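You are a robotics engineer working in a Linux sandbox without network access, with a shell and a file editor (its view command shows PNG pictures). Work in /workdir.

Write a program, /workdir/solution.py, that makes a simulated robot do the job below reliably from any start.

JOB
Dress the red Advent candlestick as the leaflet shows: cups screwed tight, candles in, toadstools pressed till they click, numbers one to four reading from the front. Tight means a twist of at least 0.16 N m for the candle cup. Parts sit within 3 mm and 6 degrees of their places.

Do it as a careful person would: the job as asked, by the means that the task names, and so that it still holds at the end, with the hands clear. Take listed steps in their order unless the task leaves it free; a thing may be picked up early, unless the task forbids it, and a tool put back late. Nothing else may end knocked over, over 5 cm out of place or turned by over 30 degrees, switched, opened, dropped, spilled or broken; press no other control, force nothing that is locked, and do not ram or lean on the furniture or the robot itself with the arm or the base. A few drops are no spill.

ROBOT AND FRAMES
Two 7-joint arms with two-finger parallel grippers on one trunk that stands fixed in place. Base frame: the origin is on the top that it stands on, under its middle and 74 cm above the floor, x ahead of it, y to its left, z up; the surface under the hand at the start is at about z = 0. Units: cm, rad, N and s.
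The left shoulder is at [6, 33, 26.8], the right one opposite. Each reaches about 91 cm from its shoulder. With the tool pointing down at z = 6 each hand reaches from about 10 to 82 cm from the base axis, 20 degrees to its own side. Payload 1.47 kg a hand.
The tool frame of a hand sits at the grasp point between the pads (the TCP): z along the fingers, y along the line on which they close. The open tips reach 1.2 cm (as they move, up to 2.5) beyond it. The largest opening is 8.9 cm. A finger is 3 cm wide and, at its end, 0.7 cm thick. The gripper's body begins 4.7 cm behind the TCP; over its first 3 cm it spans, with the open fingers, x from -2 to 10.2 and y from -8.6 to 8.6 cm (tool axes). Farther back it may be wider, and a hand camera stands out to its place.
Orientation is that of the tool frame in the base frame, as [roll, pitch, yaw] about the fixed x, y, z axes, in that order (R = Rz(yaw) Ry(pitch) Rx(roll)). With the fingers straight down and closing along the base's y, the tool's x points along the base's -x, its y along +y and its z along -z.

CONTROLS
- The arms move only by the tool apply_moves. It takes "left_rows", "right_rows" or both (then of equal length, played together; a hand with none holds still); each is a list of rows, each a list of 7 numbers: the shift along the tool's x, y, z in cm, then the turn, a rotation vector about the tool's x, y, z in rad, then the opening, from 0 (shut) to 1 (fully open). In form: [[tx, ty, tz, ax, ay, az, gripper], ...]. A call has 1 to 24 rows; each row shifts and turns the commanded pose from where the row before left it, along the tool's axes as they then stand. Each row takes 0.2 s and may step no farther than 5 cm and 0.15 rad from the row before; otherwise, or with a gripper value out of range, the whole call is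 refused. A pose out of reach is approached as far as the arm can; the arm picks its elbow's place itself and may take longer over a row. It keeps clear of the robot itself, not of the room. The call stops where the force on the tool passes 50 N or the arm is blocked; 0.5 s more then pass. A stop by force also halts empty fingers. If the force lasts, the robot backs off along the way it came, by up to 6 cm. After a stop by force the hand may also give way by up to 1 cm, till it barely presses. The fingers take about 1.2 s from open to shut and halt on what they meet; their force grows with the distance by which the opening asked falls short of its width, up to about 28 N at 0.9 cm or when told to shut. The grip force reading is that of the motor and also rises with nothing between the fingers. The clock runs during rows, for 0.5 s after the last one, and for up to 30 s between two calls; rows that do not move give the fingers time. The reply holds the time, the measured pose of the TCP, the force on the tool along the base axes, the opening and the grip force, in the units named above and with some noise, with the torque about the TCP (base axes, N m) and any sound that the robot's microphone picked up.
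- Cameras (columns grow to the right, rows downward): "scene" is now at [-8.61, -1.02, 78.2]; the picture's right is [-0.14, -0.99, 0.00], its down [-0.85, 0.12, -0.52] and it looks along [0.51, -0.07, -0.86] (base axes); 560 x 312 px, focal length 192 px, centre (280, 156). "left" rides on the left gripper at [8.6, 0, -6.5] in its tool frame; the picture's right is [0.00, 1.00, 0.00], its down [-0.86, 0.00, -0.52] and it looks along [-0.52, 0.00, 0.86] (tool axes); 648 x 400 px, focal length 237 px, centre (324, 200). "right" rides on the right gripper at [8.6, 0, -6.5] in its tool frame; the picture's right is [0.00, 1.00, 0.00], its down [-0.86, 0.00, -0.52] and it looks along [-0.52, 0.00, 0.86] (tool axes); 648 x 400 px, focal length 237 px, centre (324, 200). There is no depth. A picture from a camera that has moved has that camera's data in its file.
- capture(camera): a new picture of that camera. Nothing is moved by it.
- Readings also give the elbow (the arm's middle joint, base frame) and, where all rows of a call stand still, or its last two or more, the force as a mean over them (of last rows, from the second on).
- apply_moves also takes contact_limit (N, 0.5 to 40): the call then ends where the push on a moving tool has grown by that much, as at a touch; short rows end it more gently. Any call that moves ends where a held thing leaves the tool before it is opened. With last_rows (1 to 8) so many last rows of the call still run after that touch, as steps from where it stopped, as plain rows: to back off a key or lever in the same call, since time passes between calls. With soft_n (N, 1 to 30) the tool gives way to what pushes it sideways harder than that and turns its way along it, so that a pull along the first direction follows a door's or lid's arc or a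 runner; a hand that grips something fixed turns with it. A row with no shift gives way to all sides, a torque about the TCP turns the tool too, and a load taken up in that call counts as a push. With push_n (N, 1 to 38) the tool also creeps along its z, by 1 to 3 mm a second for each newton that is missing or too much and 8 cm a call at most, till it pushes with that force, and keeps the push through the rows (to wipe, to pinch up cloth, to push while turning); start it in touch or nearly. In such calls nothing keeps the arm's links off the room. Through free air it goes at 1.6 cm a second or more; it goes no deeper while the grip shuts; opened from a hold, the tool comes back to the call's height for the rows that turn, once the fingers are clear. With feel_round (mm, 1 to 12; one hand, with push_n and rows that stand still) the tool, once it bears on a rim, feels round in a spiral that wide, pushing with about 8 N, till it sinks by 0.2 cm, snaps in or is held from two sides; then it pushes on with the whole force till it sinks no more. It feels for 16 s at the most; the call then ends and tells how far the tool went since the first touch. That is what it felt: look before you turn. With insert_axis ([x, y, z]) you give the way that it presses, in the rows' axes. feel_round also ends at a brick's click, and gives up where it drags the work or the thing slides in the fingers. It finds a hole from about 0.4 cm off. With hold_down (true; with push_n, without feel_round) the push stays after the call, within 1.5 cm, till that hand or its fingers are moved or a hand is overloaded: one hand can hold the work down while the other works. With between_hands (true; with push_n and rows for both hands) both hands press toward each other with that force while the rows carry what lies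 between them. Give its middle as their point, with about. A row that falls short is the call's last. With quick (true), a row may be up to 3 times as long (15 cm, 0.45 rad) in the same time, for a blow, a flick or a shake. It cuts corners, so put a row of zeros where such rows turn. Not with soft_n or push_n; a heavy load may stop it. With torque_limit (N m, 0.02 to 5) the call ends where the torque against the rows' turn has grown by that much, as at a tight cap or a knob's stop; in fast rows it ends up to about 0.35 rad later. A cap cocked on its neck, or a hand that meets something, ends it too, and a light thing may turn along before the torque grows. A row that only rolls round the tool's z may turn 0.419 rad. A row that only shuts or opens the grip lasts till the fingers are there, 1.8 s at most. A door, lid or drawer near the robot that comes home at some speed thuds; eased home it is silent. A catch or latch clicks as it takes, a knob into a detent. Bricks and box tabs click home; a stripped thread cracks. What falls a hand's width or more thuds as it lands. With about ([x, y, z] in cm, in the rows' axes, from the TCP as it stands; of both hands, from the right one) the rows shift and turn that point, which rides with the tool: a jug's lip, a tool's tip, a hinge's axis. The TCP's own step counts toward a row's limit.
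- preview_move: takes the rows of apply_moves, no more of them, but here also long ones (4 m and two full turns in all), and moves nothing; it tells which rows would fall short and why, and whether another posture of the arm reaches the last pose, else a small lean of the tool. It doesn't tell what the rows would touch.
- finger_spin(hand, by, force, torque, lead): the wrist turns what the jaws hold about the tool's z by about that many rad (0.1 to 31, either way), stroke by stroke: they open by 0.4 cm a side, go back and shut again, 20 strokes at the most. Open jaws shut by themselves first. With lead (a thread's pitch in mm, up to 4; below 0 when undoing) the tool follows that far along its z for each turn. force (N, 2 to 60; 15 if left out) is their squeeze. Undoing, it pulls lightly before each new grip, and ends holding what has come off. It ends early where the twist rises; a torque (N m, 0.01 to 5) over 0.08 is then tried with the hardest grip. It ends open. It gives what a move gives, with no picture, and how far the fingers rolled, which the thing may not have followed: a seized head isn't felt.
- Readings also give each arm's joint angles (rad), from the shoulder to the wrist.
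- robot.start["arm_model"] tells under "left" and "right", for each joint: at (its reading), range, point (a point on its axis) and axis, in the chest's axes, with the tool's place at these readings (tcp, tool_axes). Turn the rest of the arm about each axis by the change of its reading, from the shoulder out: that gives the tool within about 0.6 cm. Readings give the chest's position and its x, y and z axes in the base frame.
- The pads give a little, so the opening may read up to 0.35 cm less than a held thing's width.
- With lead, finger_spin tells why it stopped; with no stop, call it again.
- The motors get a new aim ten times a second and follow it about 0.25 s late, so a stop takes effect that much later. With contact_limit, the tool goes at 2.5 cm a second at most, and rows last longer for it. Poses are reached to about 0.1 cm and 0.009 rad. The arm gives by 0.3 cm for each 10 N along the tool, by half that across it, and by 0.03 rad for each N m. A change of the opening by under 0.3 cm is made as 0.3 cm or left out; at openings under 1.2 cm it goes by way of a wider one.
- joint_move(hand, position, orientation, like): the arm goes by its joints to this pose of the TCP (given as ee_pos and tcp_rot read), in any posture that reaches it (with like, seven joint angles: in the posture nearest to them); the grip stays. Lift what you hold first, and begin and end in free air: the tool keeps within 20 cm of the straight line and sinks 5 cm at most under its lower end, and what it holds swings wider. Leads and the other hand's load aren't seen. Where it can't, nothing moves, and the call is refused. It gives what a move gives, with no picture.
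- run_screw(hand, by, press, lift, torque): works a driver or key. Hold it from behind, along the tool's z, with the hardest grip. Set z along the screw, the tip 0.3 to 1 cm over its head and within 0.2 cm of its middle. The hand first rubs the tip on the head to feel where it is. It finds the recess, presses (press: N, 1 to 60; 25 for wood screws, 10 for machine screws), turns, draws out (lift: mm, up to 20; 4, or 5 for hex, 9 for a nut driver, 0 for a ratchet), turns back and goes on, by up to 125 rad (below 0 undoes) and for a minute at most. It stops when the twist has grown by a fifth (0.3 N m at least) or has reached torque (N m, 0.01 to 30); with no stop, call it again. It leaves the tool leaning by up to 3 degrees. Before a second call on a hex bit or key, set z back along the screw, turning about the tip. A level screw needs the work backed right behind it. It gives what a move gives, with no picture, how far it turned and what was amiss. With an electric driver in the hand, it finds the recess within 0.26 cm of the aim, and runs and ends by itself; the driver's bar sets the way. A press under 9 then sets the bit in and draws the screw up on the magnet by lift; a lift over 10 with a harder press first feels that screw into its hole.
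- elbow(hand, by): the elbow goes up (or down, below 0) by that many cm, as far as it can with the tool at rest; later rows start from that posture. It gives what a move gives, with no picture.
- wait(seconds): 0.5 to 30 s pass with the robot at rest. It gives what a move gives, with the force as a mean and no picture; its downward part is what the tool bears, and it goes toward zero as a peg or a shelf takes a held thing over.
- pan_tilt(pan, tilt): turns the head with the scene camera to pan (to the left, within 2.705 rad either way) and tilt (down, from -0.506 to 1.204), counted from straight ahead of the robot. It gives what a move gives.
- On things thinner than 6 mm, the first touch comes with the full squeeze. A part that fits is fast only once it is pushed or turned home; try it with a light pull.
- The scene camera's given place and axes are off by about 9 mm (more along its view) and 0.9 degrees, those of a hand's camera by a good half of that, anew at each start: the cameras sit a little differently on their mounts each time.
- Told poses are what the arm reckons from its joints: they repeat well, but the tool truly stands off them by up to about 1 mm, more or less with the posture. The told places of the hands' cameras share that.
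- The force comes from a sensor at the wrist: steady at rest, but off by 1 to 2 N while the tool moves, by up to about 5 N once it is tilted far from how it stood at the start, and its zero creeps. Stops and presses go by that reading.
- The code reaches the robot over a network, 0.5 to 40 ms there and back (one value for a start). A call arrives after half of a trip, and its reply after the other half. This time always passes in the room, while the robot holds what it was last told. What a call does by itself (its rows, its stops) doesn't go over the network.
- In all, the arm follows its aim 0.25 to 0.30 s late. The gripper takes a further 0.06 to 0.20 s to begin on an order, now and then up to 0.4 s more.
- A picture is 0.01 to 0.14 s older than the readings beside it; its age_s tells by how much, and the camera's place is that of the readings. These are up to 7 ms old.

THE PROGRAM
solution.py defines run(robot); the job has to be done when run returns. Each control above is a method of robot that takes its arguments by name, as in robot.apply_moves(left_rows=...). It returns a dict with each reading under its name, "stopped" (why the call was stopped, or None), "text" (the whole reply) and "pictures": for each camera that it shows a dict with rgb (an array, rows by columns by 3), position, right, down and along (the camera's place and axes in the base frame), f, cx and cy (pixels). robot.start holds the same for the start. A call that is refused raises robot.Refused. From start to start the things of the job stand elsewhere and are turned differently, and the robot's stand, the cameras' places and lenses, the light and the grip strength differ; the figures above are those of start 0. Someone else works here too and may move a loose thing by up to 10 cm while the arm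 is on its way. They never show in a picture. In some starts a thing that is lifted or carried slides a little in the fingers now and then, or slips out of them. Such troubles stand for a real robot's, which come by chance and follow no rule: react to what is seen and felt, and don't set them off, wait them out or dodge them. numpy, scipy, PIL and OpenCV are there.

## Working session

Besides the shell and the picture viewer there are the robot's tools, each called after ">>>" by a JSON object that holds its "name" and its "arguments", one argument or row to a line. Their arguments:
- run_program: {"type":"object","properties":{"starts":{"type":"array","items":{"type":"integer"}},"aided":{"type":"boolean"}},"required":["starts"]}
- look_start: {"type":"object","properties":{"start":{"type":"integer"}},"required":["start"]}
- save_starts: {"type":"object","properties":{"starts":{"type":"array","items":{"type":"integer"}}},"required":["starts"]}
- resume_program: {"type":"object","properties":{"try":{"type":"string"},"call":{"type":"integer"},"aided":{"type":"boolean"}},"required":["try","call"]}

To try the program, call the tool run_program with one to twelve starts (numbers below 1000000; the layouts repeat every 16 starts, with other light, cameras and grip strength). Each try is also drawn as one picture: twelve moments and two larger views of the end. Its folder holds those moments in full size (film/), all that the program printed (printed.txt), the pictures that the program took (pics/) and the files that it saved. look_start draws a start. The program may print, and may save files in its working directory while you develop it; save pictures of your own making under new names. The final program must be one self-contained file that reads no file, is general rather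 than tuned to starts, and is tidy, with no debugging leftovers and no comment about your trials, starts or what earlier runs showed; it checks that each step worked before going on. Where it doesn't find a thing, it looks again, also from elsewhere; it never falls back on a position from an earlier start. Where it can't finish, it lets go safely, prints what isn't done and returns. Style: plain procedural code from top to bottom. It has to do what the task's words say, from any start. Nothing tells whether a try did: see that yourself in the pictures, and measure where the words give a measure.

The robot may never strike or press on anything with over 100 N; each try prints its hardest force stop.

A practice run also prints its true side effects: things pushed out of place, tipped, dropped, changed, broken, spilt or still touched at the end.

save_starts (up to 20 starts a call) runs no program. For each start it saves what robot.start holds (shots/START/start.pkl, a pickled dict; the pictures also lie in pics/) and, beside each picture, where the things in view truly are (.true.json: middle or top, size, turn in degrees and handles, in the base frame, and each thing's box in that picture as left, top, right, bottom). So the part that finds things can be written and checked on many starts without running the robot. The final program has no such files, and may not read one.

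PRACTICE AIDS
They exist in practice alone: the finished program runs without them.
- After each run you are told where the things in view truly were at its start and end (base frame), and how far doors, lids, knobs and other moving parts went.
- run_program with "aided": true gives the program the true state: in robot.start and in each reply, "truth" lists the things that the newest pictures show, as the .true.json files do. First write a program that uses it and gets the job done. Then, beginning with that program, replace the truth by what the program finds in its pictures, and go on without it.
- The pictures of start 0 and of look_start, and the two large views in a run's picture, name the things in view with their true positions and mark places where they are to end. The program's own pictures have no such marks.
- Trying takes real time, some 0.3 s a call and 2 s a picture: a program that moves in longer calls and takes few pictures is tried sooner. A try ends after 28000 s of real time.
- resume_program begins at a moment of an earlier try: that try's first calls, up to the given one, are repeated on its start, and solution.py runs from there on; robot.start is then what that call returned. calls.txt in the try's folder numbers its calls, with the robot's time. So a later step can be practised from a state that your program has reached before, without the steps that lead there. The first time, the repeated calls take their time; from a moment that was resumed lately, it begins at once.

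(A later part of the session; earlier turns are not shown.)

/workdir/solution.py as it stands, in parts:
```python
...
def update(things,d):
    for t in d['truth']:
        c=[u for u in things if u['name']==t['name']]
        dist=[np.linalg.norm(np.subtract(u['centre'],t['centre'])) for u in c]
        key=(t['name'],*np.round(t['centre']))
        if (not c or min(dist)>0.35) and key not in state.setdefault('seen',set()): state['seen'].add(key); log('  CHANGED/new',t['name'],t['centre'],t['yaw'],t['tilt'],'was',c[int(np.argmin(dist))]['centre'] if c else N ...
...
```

```bash
cd /workdir && cp -r src src_old && rm src/*.py && cat > src/1_head.py <<'EOF'
"""Dresses the Advent candlestick in the leaflet's order: cups, toadstools, numbers, candles.

Lengths are in cm, poses are 4 x 4 matrices in the base frame. A part's frame has its origin
in the middle of its lower end and z up its axis. The trough's frame lies in the middle of
its top, with x to the right and y to the back, as seen from its front.
Things are found by matching their outlines to the edges in the pictures.
"""
import cv2
import numpy as np
from scipy.ndimage import gaussian_filter1d
from scipy.spatial.transform import Rotation

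SIDE = {"left": 1, "right": -1}
FULL_OPENING = 8.88
ELBOW_OUT = [1.4, -0.6, -0.9, 2.3, -0.6, 1.3, 0.0]
UP = np.array([0.0, 0.0, 1.0])
FINGERS_DOWN = np.diag([-1.0, 1.0, -1.0, 1.0])

BOARD_TOP, BOARD_HALF = 0.94, np.array([17, 43])
TROUGH_HEIGHT, TROUGH_HALF = 3.16, np.array([17, 5])
STUDS = [(x, 2.0) for x in (-12.6, -4.2, 4.2, 12.6)]
HOLES = [(x, -1.2) for x in (-8.4, 0.0, 8.4)]
SLOTS = [(x, -3.0) for x in (-12.6, -4.2, 4.2, 12.6)]
NUMBERS = ("number one", "number two", "number three", "number four")
JOBS = [*(("cup", s) for s in STUDS), *(("toadstool", h) for h in HOLES), *zip(NUMBERS, SLOTS),
        *(("candle", s) for s in STUDS)]
TIGHT = 0.26

# A part stands "foot" above the board, hidden up to "holder". The fingers take it where it is "width" wide,
# their tips "tips" above its lower end; when it lies, at "waist", where it is "girth" wide. Above the trough's
# top, its lower end meets the socket at "mouth", is left by the fingers at "rest" and ends at "home".
PARTS = {
    "cup": dict(foot=0.0, holder=0.0, width=3.05, tips=1.85, waist=1.47, girth=4.0, mouth=1.1, rest=0.38, home=0.0),
    "toadstool": dict(foot=0.2, holder=1.38, width=2.95, tips=1.8, waist=3.6, girth=2.95, mouth=0.0, rest=-0.35, home=-1.2),
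    "candle": dict(foot=0.0, holder=1.7, width=2.2, tips=7.6, waist=8.0, girth=2.2, mouth=3.74, rest=1.58, home=1.58),
    **{number: dict(foot=0.2, holder=1.45, width=0.6, tips=2.4, waist=2.6, girth=3.0, mouth=0.0, rest=-1.2, home=-1.2)
       for number in NUMBERS},
}

state = {}


# ---------------------------------------------------------------- poses

def frame(place=(0, 0, 0), turn=(0, 0, 0)):
    """The pose with this place and this rotation vector."""
    pose = np.eye(4)
    pose[:3, :3] = Rotation.from_rotvec(np.array(turn, float)).as_matrix()
    pose[:3, 3] = place
    return pose


def inverse(pose):
    return np.linalg.inv(pose)


def carry(pose, points):
    return np.asarray(points, float) @ pose[:3, :3].T + pose[:3, 3]


def shifted(pose, by):
    pose = pose.copy()
    pose[:3, 3] += by
    return pose


def raised(pose, by):
    return shifted(pose, by * UP)


def turn_of(pose):
    return Rotation.from_matrix(pose[:3, :3]).as_rotvec()


def bearing(v):
    return np.arctan2(v[1], v[0])


def unit(v):
    return v / (np.linalg.norm(v, axis=-1, keepdims=True) + 1e-12)


def upright(pose):
    return pose[2, 2] > 0.9


def tool_pose(place, heading, lean=0.0, roll=0.0):
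    """Fingers down, the camera looking along heading; lean swings the fingers away from the camera."""
    pose = frame(place)
    pose[:3, :3] = Rotation.from_euler("ZXY", [heading, roll, -lean]).as_matrix()
    return pose @ FINGERS_DOWN


def tool_angles(pose):
    heading, roll, lean = Rotation.from_matrix((pose @ FINGERS_DOWN)[:3, :3]).as_euler("ZXY")
    return np.array([heading, -lean, roll])


def lattice(xs, ys, zs):
    return np.stack(np.meshgrid(xs, ys, zs), -1).reshape(-1, 3).astype(float)


def grid(reach, step):
    ticks = np.arange(-reach, reach + 0.001, step)
    return lattice(ticks, ticks, [0])
EOF
cat > src/2_shapes.py <<'EOF'


# ---------------------------------------------------------------- what the things look like

def circle(x, y, radius, count=16):
    angles = np.arange(count) * 2 * np.pi / count
    return np.column_stack([x + radius * np.cos(angles), y + radius * np.sin(angles)])


def rectangle(x, y, half_x, half_y):
    return np.array([x, y]) + np.array([[-1, -1], [1, -1], [1, 1], [-1, 1]]) * [half_x, half_y]


def along_sides(polygon, step):
    """Evenly spread points on a closed polygon, with the direction of its side at each."""
    points, directions = [], []
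    for a, b in zip(polygon, np.roll(polygon, -1, axis=0)):
        count = max(1, round(np.linalg.norm(b - a) / step))
        points += [a + (b - a) * (k + 0.5) / count for k in range(count)]
        directions += [unit(b - a)] * count
    return np.array(points), np.array(directions)


def corners(polygon):
    sides = unit(np.roll(polygon, -1, axis=0) - polygon)
    return polygon[(sides * np.roll(sides, 1, axis=0)).sum(1) < 0.85]


def on_stencil(points):
    return np.asarray(points) * 40 + [120, 20]


def stencil(polygon):
    return cv2.fillPoly(np.zeros((540, 240), np.uint8), [np.int32(np.round(on_stencil(polygon)))], 1)


def solid_shape(section, **pieces):
    """Joins the pieces of a shape. Its bulk is a thinned cloud of all its points, to keep clear of."""
    shape = {name: np.concatenate(points) for name, points in pieces.items()}
    bulk = np.concatenate(pieces["edges"] + pieces.get("skin", []))
    bulk = bulk[np.unique(np.round(bulk / 0.7), axis=0, return_index=True)[1]]
    return {**shape, "section": cv2.erode(section, np.ones((3, 3))), "bulk": bulk}


def turned_shape(profile):
    """A round part, from its radii and heights counted anticlockwise."""
    profile = np.array(profile, float)
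    edges, tangents, skin, normals = [], [], [], []
    for radius, height in corners(profile):
        if radius > 0.2:
            ring = circle(0, 0, 1, int(radius * 21))
            edges.append(np.insert(radius * ring, 2, height, axis=1))
            tangents.append(np.insert(ring[:, ::-1] * [-1, 1], 2, 0, axis=1))
    ring = circle(0, 0, 1, 48)
    for (radius, height), (outward, upward) in zip(*along_sides(profile, 0.22)):
        if radius > 0.2 and upward > 0.05:
            skin.append(np.insert(radius * ring, 2, height, axis=1))
            normals.append(np.insert(upward * ring, 2, -outward, axis=1))
    return solid_shape(stencil(profile), edges=edges, tangents=tangents, skin=skin, normals=normals)


def sign_shape(stroke):
    """A sign, from the middle line of its numeral in x and z."""
    section = stencil(rectangle(0, 0.6, 0.8, 0.6)) | stencil(rectangle(0, 1.55, 1.5, 0.35))
    cv2.polylines(section, [np.int32(np.round(on_stencil(stroke)))], False, 1, 26)
    edges, tangents = [], []
    for border in cv2.findContours(section, cv2.RETR_LIST, cv2.CHAIN_APPROX_NONE)[0]:
        polygon = (cv2.approxPolyDP(border, 1.5, True)[:, 0] - on_stencil([0, 0])) / 40
        points, directions = along_sides(polygon, 0.35)
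        for face in (-0.3, 0.3):
            edges += [np.insert(points, 1, face, axis=1), np.insert(corners(polygon), 1, face / 3, axis=1)]
            tangents += [np.insert(directions, 1, 0, axis=1), np.tile([0, 1, 0], (len(corners(polygon)), 1))]
    return solid_shape(section, edges=edges, tangents=tangents)


def flat_shape(borders):
    points, directions = (np.concatenate(a) for a in zip(*[along_sides(b, 0.5) for b in borders]))
    return {"edges": np.insert(points, 2, 0, axis=1), "tangents": np.insert(directions, 2, 0, axis=1)}


MOSS = [rectangle(0, 0, 16.3, 4.3), *(circle(x, y, 1.2)[::-1] for x, y in STUDS),
        *(circle(x, y, 0.8, 14)[::-1] for x, y in HOLES), *(rectangle(x, y, 1.6, 0.62)[::-1] for x, y in SLOTS)]
DOME = [(1.5 * np.cos(a), 3.75 + 1.3 * np.sin(a)) for a in np.linspace(0, np.pi / 2, 10)]
SHAPES = {
    "board": flat_shape([rectangle(0, 0, *BOARD_HALF)]),
    "trough": {**flat_shape(MOSS), "bulk": np.r_[lattice(np.linspace(-17, 17, 25), np.linspace(-5, 5, 8), [0]),
                                                 np.insert(STUDS, 2, 1.1, axis=1)]},
    "cup": turned_shape([(0, 0), (1.2, 0), (1.2, 1.4), (2.0, 1.4), (2.0, 1.54), (1.53, 1.54), (1.53, 3.74), (1.23, 3.74),
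                         (1.15, 1.58), (0, 1.58)]),
    "candle": turned_shape([(0, 0), (1.1, 0), (1.1, 10.75), (0.37, 11.93), (0, 11.93)]),
    "toadstool": turned_shape([(0, 0), (0.29, 0), (0.29, 1.2), (0.78, 1.2), (0.55, 3.3), (1.48, 3.3), *DOME]),
    "ring": turned_shape([(0.35, 0), (1.1, 0), (1.1, 1.38), (0.35, 1.38)]),
    "number one": sign_shape([(-0.68, 4.85), (0.15, 5.78), (0.15, 2.0)]),
    "number two": sign_shape([(-0.85, 5.1), (-0.56, 5.6), (0.08, 5.77), (0.68, 5.5), (0.95, 4.92), (0.65, 4.1),
                              (-0.8, 2.35), (0.9, 2.35)]),
    "number three": sign_shape([(-0.9, 5.45), (-0.15, 5.8), (0.6, 5.45), (0.82, 4.9), (0.0, 4.05), (0.84, 3.5),
                                (0.87, 2.65), (0.2, 2.3), (-0.9, 2.33)]),
    "number four": sign_shape([(1.2, 3.15), (-1.13, 3.15), (0.5, 5.75), (0.5, 2.0)]),
}
HOLDER_TOPS = {"toadstool": np.insert(circle(0, 0, 1.1, 10), 2, 1.2, axis=1),
               "candle": np.insert(circle(0, 0, 1.8, 12), 2, 1.7, axis=1),
               **{number: lattice(np.linspace(-2, 2, 5), [-1.2, 1.2], [1.25]) for number in NUMBERS}}


def bulk(kind, pose):
    return carry(pose, SHAPES[kind]["bulk"])


def middle(kind, pose):
    return carry(pose, SHAPES[kind]["edges"].mean(0))


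def fingertip(opening):
    """How far the tips stand beyond the TCP."""
    return np.sqrt(5.5 ** 2 - (opening / 2 - 0.9) ** 2) - 3.0


def hand_boxes(opening):
    """The hand as boxes in the tool frame, each as its lower and upper corner: four of the body, then the fingers."""
    tip, gap = fingertip(opening), opening / 2
    boxes = [[[-2.2, -5.2, -8], [2.2, 5.2, -4.7]], [[-3.8, -5.2, -15], [3.8, 5.2, -8]],
             [[-5, -5, -27], [5, 5, -15]], [[3.8, -1.7, -10], [10.2, 1.7, -4.7]]]
    for near, far, top, end in ((0, 0.7, -1, 0), (0, 1.3, -4, -1), (0, 2.2, -5.2, -4), (0.5, 4.3, -8, -5.2)):
        for a, b in ((gap + near, gap + far), (-gap - far, -gap - near)):
            boxes.append([[-1.5, a, tip + top], [1.5, b, tip + end]])
    return np.array(boxes)


def box_corners(boxes):
    return boxes[:, lattice([0, 1], [0, 1], [0, 1]).astype(int), [0, 1, 2]]
EOF
cat > src/3_see.py <<'EOF'


# ---------------------------------------------------------------- pictures

def view_of(picture, name):
    """A picture with its field of edges: their doubled direction, at a length that stays below 1."""
    rgb = picture["rgb"].astype(np.float32)
    told = np.eye(4)
    told[:3] = np.column_stack([picture[key] for key in ("right", "down", "along", "position")])
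    light = np.log(cv2.GaussianBlur(rgb, (0, 0), 0.7) + 14)
    slope = (cv2.Sobel(light, -1, 1, 0) + 1j * cv2.Sobel(light, -1, 0, 1)) / 8
    doubled = (slope ** 2).sum(2)
    doubled /= abs(doubled) + 0.045 ** 2
    return {"camera": name, "told": told, "f": picture["f"], "centre": np.array([picture["cx"], picture["cy"]]) - 0.5,
            "rgb": rgb, "field": np.dstack([doubled.real, doubled.imag]).astype(np.float32),
            "open": np.ones(rgb.shape[:2], np.float32)}


def hide_fingers(view, pose, opening):
    for points in box_corners(hand_boxes(opening)[4:]):
        cv2.fillConvexPoly(view["open"], cv2.convexHull(np.int32(project(view, carry(pose, points)))), 0)
    view["open"] = cv2.erode(view["open"], np.ones((5, 5)))
    view["field"] *= view["open"][..., None]


def camera(view):
    return view["told"] @ state["mount"][view["camera"]]


def project(view, points):
    local = carry(inverse(camera(view)), points)
    return view["f"] * local[..., :2] / np.maximum(local[..., 2:], 0.5) + view["centre"]


def on_level(view, pixels, height):
    """Where the rays through the pixels meet a level plane."""
    eye = camera(view)
    rays = np.insert((pixels - view["centre"]) / view["f"], 2, 1, axis=-1) @ eye[:3, :3].T
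    return eye[:3, 3] + rays * (height - eye[2, 3]) / rays[..., 2:]


def sample(image, pixels):
    if not pixels.size:
        return np.zeros(pixels.shape[:2] + image.shape[2:], image.dtype)
    return cv2.remap(image, pixels.astype(np.float32), None, cv2.INTER_LINEAR)


# ---------------------------------------------------------------- matching outlines

def hidden_below(kind, pose):
    """The height up to which a standing part is hidden by its holder or by the trough."""
    if kind not in PARTS or not upright(pose):
        return -np.inf
    return BOARD_TOP + PARTS[kind]["holder"] - 0.05


def outline(kind, pose, view):
    """The points of a thing that show as edges, and the direction across the edge at each."""
    shape, eye = SHAPES[kind], carry(inverse(pose), camera(view)[:3, 3])
    points = shape["edges"]
    across = unit(np.cross(eye - points, shape["tangents"]))
    if "skin" in shape:
        grazing = abs((unit(eye - shape["skin"]) * shape["normals"]).sum(1)) < 0.066
        points, across = np.r_[points, shape["skin"][grazing]], np.r_[across, shape["normals"][grazing]]
    shown = carry(pose, points)[:, 2] > hidden_below(kind, pose)
    if "section" in shape:
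        x, y, z = (points[:, None] + unit(eye - points)[:, None] * np.geomspace(0.12, 6, 30)[:, None]).T
        x, y = (np.hypot(x, y), 0) if "skin" in shape else (x, y)
        shown &= ~(sample(shape["section"], on_stencil(np.dstack([x, z]))) & (abs(y) < 0.28)).any(0)
    return carry(pose, points[shown]), across[shown] @ pose[:3, :3].T


def agreement(kind, pose, views, shifts, blur):
    """For each shift of the pose, the share of the outline that lies along edges in the pictures."""
    total, seen = np.zeros(len(shifts)), np.zeros(len(shifts))
    for view in views:
        points, across = outline(kind, shifted(pose, shifts.mean(0)), view)
        if not len(points):
            continue
        if blur not in view:
            view[blur] = np.dstack([cv2.GaussianBlur(view["field"], (0, 0), blur), view["open"]])
        pick = slice(None, None, 1 + int(len(points) * blur / 120))
        found = sample(view[blur], project(view, points[pick] + (shifts - shifts.mean(0))[:, None]))
        x, y = unit(across[pick] @ camera(view)[:3, :2]).T
        total += (found[..., 0] * (x * x - y * y) + found[..., 1] * 2 * x * y).mean(1)
        seen += found[..., 2].mean(1)
    return total / np.maximum(seen, 0.55 * len(views))


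def match(kind, pose, views):
    return agreement(kind, pose, views, np.zeros((1, 3)), 0.5)[0]


def best_shift(kind, poses, views, shifts, blur=1.5):
    scores = np.array([agreement(kind, pose, views, shifts, blur) for pose in poses])
    which, where = np.unravel_index(scores.argmax(), scores.shape)
    return shifted(poses[which], shifts[where])


def gaps(kind, pose, view, reach):
    """Outline points that have an edge within reach pixels: place, pixels per cm of shift, and gap in pixels."""
    points, across = outline(kind, pose, view)
    eye = camera(view)
    flat = across @ eye[:3, :2]
    steps = np.arange(-reach - 1.5, reach + 1.51, 0.25)
    pixels = project(view, points)[:, None] + steps[:, None] * unit(flat)[:, None]
    colours = sample(view["rgb"], pixels)
    change = gaussian_filter1d(colours, 2.5, axis=1, order=1) * 4 / (colours.mean((1, 2), keepdims=True) + 12)
    change = change[..., 1] - change[..., 0] if kind == "trough" else np.linalg.norm(change, axis=2)
    before, here, after = change[:, 5:-7], change[:, 6:-6], change[:, 7:-5]
    peaks = np.where((here >= before) & (here > after), here, 0) / (1 + (steps[6:-6] / reach) ** 2)
    rows, best = np.arange(len(points)), peaks.argmax(1)
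    a, b, c = before[rows, best], here[rows, best], after[rows, best]
    gap = steps[6:-6][best] + 0.125 * (a - c) / np.minimum(a - 2 * b + c, -1e-6)
    good = (peaks[rows, best] > 0.035) & (sample(view["open"], pixels).min(1) > 0.99)
    scale = view["f"] / np.maximum((points - eye[:3, 3]) @ eye[:3, 2], 0.5) / np.linalg.norm(flat, axis=1)
    return points[good], (across * scale[:, None])[good], gap[good]


def slopes(points, across, pivot):
    """How the gaps change with a shift and a turn about the pivot, in the pivot's axes."""
    return np.column_stack([across @ pivot[:3, :3], np.cross(points - pivot[:3, 3], across) @ pivot[:3, :3]])


def solve(slope, gap, reach, drift, spread):
    """A robust least squares step; drift is the way gone so far and spread what is likely of it."""
    step, firmness = np.zeros(len(spread)), 1 / np.maximum(spread, 1e-5) ** 2
    for _ in range(4):
        weighted = slope.T / (1 + ((gap - slope @ step) / max(0.45, reach / 4)) ** 2)
        step = np.linalg.solve(weighted @ slope + np.diag(firmness), weighted @ gap - firmness * drift)
    return step


def refine(kind, pose, views, spread, reaches=(3, 2, 1.5, 1.5), pivot=None):
    """Fits the pose to the pictures; spread tells how far it may shift along and turn about the pivot's axes."""
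    drift = np.zeros(6)
    pivot = frame(middle(kind, pose)) if pivot is None else pivot
    for reach in reaches:
        points, across, gap = (np.concatenate(a) for a in zip(*[gaps(kind, pose, v, reach) for v in views]))
        step = solve(slopes(points, across, pivot), gap, reach, drift, np.array(spread))
        pose, drift = pivot @ frame(step[:3], step[3:]) @ inverse(pivot) @ pose, drift + step
    return pose


# ---------------------------------------------------------------- finding the trough and the board

def moss_in(view):
    """The rough pose of the trough, either way round, from the largest green patch; None if there is none."""
    red, green, blue = cv2.GaussianBlur(view["rgb"], (0, 0), 1).transpose(2, 0, 1)
    moss = np.uint8((green > 0.97 * red) & (green > 1.35 * blue + 8))
    moss = cv2.morphologyEx(moss, cv2.MORPH_CLOSE, np.ones((5, 5)))
    for patch in sorted(cv2.findContours(moss, cv2.RETR_EXTERNAL, cv2.CHAIN_APPROX_NONE)[0], key=len, reverse=True):
        border = on_level(view, patch[:, 0], BOARD_TOP + TROUGH_HEIGHT)
        (x, y), size, degrees = cv2.minAreaRect(np.float32(border[:, :2]))
        if 24 < max(size) < 38 and 5 < min(size) < 14:
            return frame([x, y, BOARD_TOP + TROUGH_HEIGHT], np.radians(degrees + 90 * (size[0] < size[1])) * UP)
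    return None


def board_in(view, trough):
    poses = [frame([*trough[:2, 3], BOARD_TOP], a * UP) for a in np.radians(np.arange(-10, 10.1, 1))]
    return best_shift("board", poses, [view], grid(28, 0.7))


def trough_near(rough, view, reach, degrees):
    """The trough's pose in one picture, within reach of the rough one or of its turns by these degrees."""
    poses = [rough @ frame(turn=a * UP) for a in np.radians(degrees)]
    pose = best_shift("trough", poses, [view], grid(reach, 0.25), 2.5)
    return refine("trough", pose, [view], [2, 2, 2, 0.1, 0.1, 0.1], (8, 6, 4, 3, 2, 1.5))


def height_over_board(trough):
    """How far the trough's bottom, where it is over the board, would hang above it."""
    bottom = carry(inverse(state["board"]) @ trough, lattice(np.linspace(-17, 17, 35), range(-5, 6), [-TROUGH_HEIGHT]))
    over = (abs(bottom[:, :2]) < BOARD_HALF).all(1)
    return bottom[over, 2].min() if over.any() else bottom[:, 2].min() + BOARD_TOP


def calibrate(hand, views, rough):
    """Finds the trough, and how the hand's camera sits on its mount, in pictures taken from several sides."""
    either_way = [a + half for a in range(-4, 5, 2) for half in (0, 180)]
    fits = [(trough_near(rough, view, 3, either_way), view) for view in views]
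    pose = max(fits, key=lambda fit: match("trough", fit[0], [fit[1]]))[0]
    marks = []
    for fit, view in fits:
        if match("trough", fit, [view]) > 0.6 and fit[:3, 0] @ pose[:3, 0] > 0:
            points, across, gap = gaps("trough", fit, view, 2)
            ray = unit(points + across * (gap / (across ** 2).sum(1))[:, None] - camera(view)[:3, 3])
            plane = unit(across - ray * (across * ray).sum(1, keepdims=True))
            marks.append((view, carry(inverse(fit), points), plane @ camera(view)[:3, :3]))
    if len(marks) < 3:
        return None
    drift, spread = np.zeros(12), np.array([5, 5, 0.002, 0.1, 0.1, 0.5, 1, 1, 1, 0.02, 0.02, 0.02])
    for reach in (30, 8, 2, 2, 2, 2):
        pose = raised(pose, -height_over_board(pose))
        rows, gap = [], []
        for view, local, plane in marks:
            eye, points = camera(view), carry(pose, local)
            across = plane @ eye[:3, :3].T * view["f"] / np.linalg.norm(points - eye[:3, 3], axis=1, keepdims=True)
            rows.append(np.column_stack([slopes(points, across, pose), -slopes(points, across, eye)]))
            gap.append(((eye[:3, 3] - points) * across).sum(1))
        step = solve(np.concatenate(rows), np.concatenate(gap), reach, drift, spread)
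        pose, drift = pose @ frame(step[:3], step[3:6]), drift + step
        state["mount"][hand] = state["mount"][hand] @ frame(step[6:9], step[9:])
    return pose
EOF
cat > src/4_move.py <<'EOF'


# ---------------------------------------------------------------- moving the arms

def order(name, **arguments):
    reply = getattr(state["robot"], name)(**arguments)
    if "left_ee_pos" in reply:
        state["reading"] = reply
    return reply


def reading(hand, name):
    return state["reading"][hand + "_" + name]


def tool(hand):
    pose = frame(reading(hand, "ee_pos"))
    pose[:3, :3] = Rotation.from_euler("xyz", reading(hand, "tcp_rot")).as_matrix()
    return pose


def azimuth(hand, pose):
    """Direction from the shoulder to the wrist."""
    return bearing(carry(pose, [0, 0, -20]) - [6, 33 * SIDE[hand], 0])


def wrist_angle(hand, pose):
    """About where the last joint stands with the tool in this pose and the elbow up."""
    return (SIDE[hand] * (tool_angles(pose)[0] - azimuth(hand, pose))) % (2 * np.pi) - np.pi


def unwound(hand, pose, joint):
    """The tool's angles, with the heading counted through as the last joint sees it."""
    angles = tool_angles(pose)
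    expected = azimuth(hand, pose) + SIDE[hand] * (np.pi + joint)
    angles[0] += 2 * np.pi * np.round((expected - angles[0]) / (2 * np.pi))
    return angles


def rows_through(start, poses, opening):
    rows = []
    for pose in poses:
        step = inverse(start) @ pose
        rows.append([*step[:3, 3].tolist(), *turn_of(step).tolist(), float(opening / FULL_OPENING)])
        start = pose
    return rows


def line(start, end, step=3.0):
    turn = turn_of(inverse(start) @ end)
    way = end[:3, 3] - start[:3, 3]
    count = int(max(1, np.ceil(np.linalg.norm(way) / step), np.ceil(np.linalg.norm(turn) / 0.12)))
    return [shifted(start, way * k / count) @ frame(turn=turn * k / count) for k in range(1, count + 1)]


def sweep(hand, start, end):
    """Poses from start to end that turn the way the wrist can go."""
    first = unwound(hand, start, reading(hand, "joint angles")[6])
    turn = unwound(hand, end, wrist_angle(hand, end)) - first
    way = end[:3, 3] - start[:3, 3]
    count = int(max(1, np.ceil(np.linalg.norm(way) / 4.4), np.ceil(np.linalg.norm(turn) / 0.125)))
    return [tool_pose(start[:3, 3] + way * k / count, *(first + turn * k / count)) for k in range(1, count + 1)]


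def follow(hand, poses, opening=None, **options):
    """Leads the tool through the poses. Returns the reply of the last call made."""
    if opening is not None:
        state["opening"][hand] = opening
    while poses:
        part = (line(state["aim"][hand], poses[0], 4.9)[:-1] + poses)
        part, poses = part[:24], part[24:]
        rows = rows_through(state["aim"][hand], part, state["opening"][hand])
        reply = order("apply_moves", **{hand + "_rows": rows}, **options)
        if reply["stopped"] or "push_n" in options or not arrived(hand, part[-1]):
            state["aim"][hand] = tool(hand)
        else:
            off = inverse(part[-1]) @ tool(hand)
            state["aim"][hand] = part[-1] @ frame(0.4 * off[:3, 3], 0.4 * turn_of(off))
        if reply["stopped"]:
            break
    return reply


def move(hand, pose, step=3.0, **options):
    return follow(hand, line(state["aim"][hand], pose, step), **options)


def rise(hand, by):
    return move(hand, raised(state["aim"][hand], by), 1.5)


def hold_still(hand, **options):
    return follow(hand, [state["aim"][hand]] * 3, **options)


def set_fingers(hand, opening):
    state["opening"][hand] = opening
    return order("apply_moves", **{hand + "_rows": [[0, 0, 0, 0, 0, 0, float(opening / FULL_OPENING)]]})


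def arrived(hand, pose):
    miss = inverse(pose) @ tool(hand)
    return np.linalg.norm(miss[:3, 3]) < 0.4 and np.linalg.norm(turn_of(miss)) < 0.04


def settle_at(hand, pose):
    """Corrects the tool's place until it stands over the pose to about half a millimetre."""
    for _ in range(4):
        reply = follow(hand, line(state["aim"][hand], pose) + [pose])
        if reply["stopped"] or np.linalg.norm((tool(hand) - pose)[:2, 3]) < 0.05 and arrived(hand, pose):
            break
    return arrived(hand, pose)


def holding(hand):
    return state["load"] is not None and reading(hand, "opening") > 0.5 * state["load"]["width"]


# ---------------------------------------------------------------- keeping clear

def socket_pose(socket, height, spin=0.0):
    return state["trough"] @ frame([*socket, height], spin * UP)


def obstacles(but=None):
    """Points on everything that stands on the board."""
    points = [bulk("trough", state["trough"]), *state["holders"]]
    points += [bulk(part["kind"], part["pose"]) for part in state["loose"] if part is not but]
    points += [bulk(kind, socket_pose(socket, PARTS[kind]["rest"])) for kind, socket in state["placed"]]
    return np.concatenate(points)


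def clearance(pose, boxes, points):
    """How far boxes in the tool frame stay from the points and from the leaflet behind the board."""
    local = carry(inverse(pose), points)
    local = local[((local > boxes[:, 0].min(0) - 3) & (local < boxes[:, 1].max(0) + 3)).all(1), None]
    x, _, z = carry(inverse(state["board"]) @ pose, box_corners(boxes).reshape(-1, 3)).T
    behind = (BOARD_HALF[0] + 3 + 0.25 * z - x)[z < 30]
    return min(np.maximum(boxes[:, 0] - local, local - boxes[:, 1]).max(2).min(initial=3), behind.min(initial=3))


def lowest(pose, boxes):
    return carry(pose, box_corners(boxes))[..., 2].min()


def loaded_hand(hand, opening=None):
    """The hand's boxes, with one more round what it holds and the way that this may slide."""
    boxes = hand_boxes(max(reading(hand, "opening"), opening or 0))
    if not holding(hand):
        return boxes
    points = bulk(state["load"]["kind"], state["load"]["pose"])
    points = np.r_[points, points - 1.8 * state["load"]["pose"][:3, 2]]
    return np.r_[boxes, [[points.min(0), points.max(0)]]]


def route(hand, goal, opening=None):
    """Up, across and down to the goal, as low as lets the hand and its load pass over everything."""
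    start, boxes, points = state["aim"][hand], loaded_hand(hand, opening), obstacles()
    for height in np.arange(min(start[2, 3], goal[2, 3], 40), 42, 1.5):
        over_start, over_goal = (raised(p, max(0, height - p[2, 3])) for p in (start, goal))
        across = sweep(hand, over_start, over_goal)
        if all(lowest(p, boxes) > BOARD_TOP + 1.5 and clearance(p, boxes, points) > 1.4 for p in [over_start] + across):
            break
    up = line(start, over_start) + [over_start] if height > start[2, 3] + 0.01 else []
    down = [over_goal] + line(over_goal, goal) if height > goal[2, 3] + 0.01 else []
    return up + across + down


def reachable(hand, poses):
    poses = poses[::-1][::len(poses) // 24 + 1][::-1]
    rows = rows_through(state["aim"][hand], poses, state["opening"][hand])
    return "fall short" not in order("preview_move", **{hand + "_rows": rows})["text"]


def rest_pose(hand):
    return tool_pose([27, 50 * SIDE[hand], 31], 0.85 * np.pi * SIDE[hand])


def park(hand):
    follow(hand, route(hand, rest_pose(hand)))
    state["parked"].add(hand)


def swing_elbow_out(hand):
    """Parks the hand with the elbow outward, a posture that reaches close to the shoulder too."""
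    park(hand)
    pose = rest_pose(hand)
    try:
        order("joint_move", hand=hand, position=pose[:3, 3].tolist(), like=ELBOW_OUT,
              orientation=Rotation.from_matrix(pose[:3, :3]).as_euler("xyz").tolist())
    except state["robot"].Refused:
        pass
    state["aim"][hand] = tool(hand)


def go(hand, goals, above=0.0, opening=None):
    """Goes to stand above the first of the goals that is in reach. Returns that goal, or None."""
    for other in set(SIDE) - state["parked"] - {hand}:
        park(other)
    for last_try in (False, True):
        for goal in goals[:10]:
            poses = route(hand, raised(goal, above), opening)
            if reachable(hand, poses + [goal]):
                state["parked"].discard(hand)
                if follow(hand, poses, opening)["stopped"]:
                    return None
                if arrived(hand, poses[-1]):
                    return goal
        if goals and not last_try:
            swing_elbow_out(hand)
    return None


def ease(hand, pose, opening, points):
    """How good a place this is for the hand: much room, and the wrist well within its range."""
    boxes = hand_boxes(opening)
    room = min(clearance(pose, boxes, points), lowest(pose, boxes[:4]) - BOARD_TOP - 0.5, 1.2)
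    wrist = abs(wrist_angle(hand, pose))
    return room - 10 * (room < 0.15) - 0.1 * wrist - 3 * max(0, wrist - 2.3)
EOF
cat > src/5_look.py <<'EOF'


# ---------------------------------------------------------------- looking

def look(name):
    order("wait", seconds=0.5)
    view = view_of(order("capture", camera=name)["pictures"][name], name)
    if name in SIDE:
        hide_fingers(view, tool(name), reading(name, "opening"))
    return view


def look_from(hand, target, heading, distance, lean=0.0, opening=FULL_OPENING):
    """A picture of the target with the camera looking along about this heading; None if the arm can't get there."""
    boxes, points, goals = hand_boxes(opening), obstacles(), []
    for turn in (0, 0.3, -0.3, 0.6, -0.6):
        for away in (distance, distance + 4, distance + 8):
            pose = tool_pose(target, heading + turn, lean) @ frame(away * np.array([0.517, 0, -0.856]) - [8.6, 0, -6.5])
            if abs(wrist_angle(hand, pose)) < 2.6 and clearance(pose, boxes, points) > 1.8:
                goals.append(pose)
                break
    return None if go(hand, goals, opening=opening) is None else look(hand)


def look_around(hand, targets, distance, leans):
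    """Pictures of the targets in turn, from sides that go once round the wrist's range."""
    stops = list(zip(targets, leans, np.radians(np.linspace(65, 295, len(targets)))))
    if reading(hand, "joint angles")[6] > 0:
        stops.reverse()
    views = [look_from(hand, target, azimuth(hand, frame(target)) + SIDE[hand] * angle, distance, lean)
             for target, lean, angle in stops]
    return [view for view in views if view is not None]


def find_trough_from_above():
    """The trough's rough pose and the picture that shows it, from the head, with the hands out of the way."""
    for hand in set(SIDE) - state["parked"]:
        park(hand)
    for pan, tilt in ((0, 1.1), (0.35, 1.0), (-0.35, 1.0), (0, 0.8)):
        order("pan_tilt", pan=pan, tilt=tilt)
        view = look("scene")
        rough = moss_in(view)
        if rough is not None:
            return rough, view
    raise RuntimeError("the trough is not to be seen")


def find_trough_and_board():
    for hand in SIDE:
        for distance in (24, 28, 32):
            if hand == "left" or distance > 24:
                rough, view = find_trough_from_above()
                board = board_in(view, rough)
                state.update(trough=rough, board=board)
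            targets = carry(state["trough"], [[-6, 0, 0], [6, 0, 0], [-6, 0, 0], [6, 0, 0]])
            views = look_around(hand, targets, distance, (-0.3, 0.0, -0.3, -0.1))
            trough = calibrate(hand, views, state["trough"]) if views else None
            if trough is not None:
                state.update(trough=trough, board=shifted(board, (trough - rough)[:3, 3] * [1, 1, 0]))
                break
        else:
            raise RuntimeError(f"the {hand} camera does not make out the trough")
EOF
cat > src/dev.py <<'EOF'


import time, pickle, sys, traceback
np.set_printoptions(precision=2, suppress=True, linewidth=220)
def log(*a):
    with open("log.txt","a") as f: print(f"[{state['reading']['time_s']:.0f}]",*a,file=f)
def extra(d):
    return ' / '.join(l for l in d['text'].split('\n') if not l.startswith(('chest','head pan','left_','right_','time_s')) and 'joints allow' not in l)
_order=order
def order(name,**k):
    d=_order(name,**k); state['calls']=state.get('calls',0)+1
    if name=='capture':
        h=k['camera']; n=state['shots']=state.get('shots',0)+1; who=[f.name for f in traceback.extract_stack()[:-1] if f.name not in('look','look_from','<listcomp>','look_around','wrapped')][-1]
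        if state.get('save',1): pickle.dump({'pic':d['pictures'][h],'hand':h,'tool':tool(h) if h!='scene' else None,'opening':reading(h,'opening') if h!='scene' else None,'truth':d.get('truth'),'state':{a:state.get(a) for a in ('mount','board','trough','loose','load','placed','holders')}},open(f'{n:03d}_{who}_{h}.pkl','wb'))
    elif name=='preview_move':
        if 'fall short' in d['text']: log('   preview',d['text'][:260])
    elif name not in ('wait','pan_tilt'):
        h=k.get('hand') or ('left' if 'left_rows' in k else 'right'); o={a:b for a,b in k.items() if 'rows' not in a and a not in('hand','position','orientation','like')}
        if extra(d) or o or name!='apply_moves' or state.get('verbose'): log('   #%d'%state['calls'],name[:6],h[0],o,np.array(reading(h,'ee_pos')),'F',np.array(reading(h,'contact_force')),'op',reading(h,'opening'),'q7',reading(h,'joint angles')[6],'el',np.array(reading(h,'elbow')).round(),extra(d)[:330])
    if d.get('truth'): state['truth']=d['truth']
    return d
EOF
cat > src/x_survey.py <<'EOF'
def run(robot):
    state.update(robot=robot, reading=robot.start, mount={n:np.eye(4) for n in ('left','right','scene')}, parked=set(), load=None, loose=[], holders=[], placed=[], board=frame([100,0,0]), trough=frame([0,0,-50]))
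    state["aim"]={h:tool(h) for h in SIDE}; state["opening"]={h:FULL_OPENING for h in SIDE}
    for h in SIDE: swing_elbow_out(h); log(reading(h,'joint angles'))
    find_trough_and_board(); log(state['trough'][:3,3],state['board'][:3,3],[t for t in state['truth'] if 'trough' in t['name']])
    for h in ('right','left'): survey(h)
    for h in ('left',):
      for t in [t for t in state['truth'] if 'cup' in t['name']]:
        log(t['centre'],[int(reachable(h,route(h,tool_pose([*t['centre'][:2],11],a))+[tool_pose([*t['centre'][:2],5.3],a)])) for a in np.radians([60,120,180,240,300])])
def survey(h):
    c=carry(state['board'],[-1,29*SIDE[h],2]); look_around(h,[c]*4,27,(-.15,-.15,-.15,-.15)); log(reading(h,'joint angles'),reading(h,'elbow'))
EOF
cat src/[1-5]_*.py src/dev.py src/x_survey.py > solution.py && python -c "import solution"
```

```text
(no output)
```

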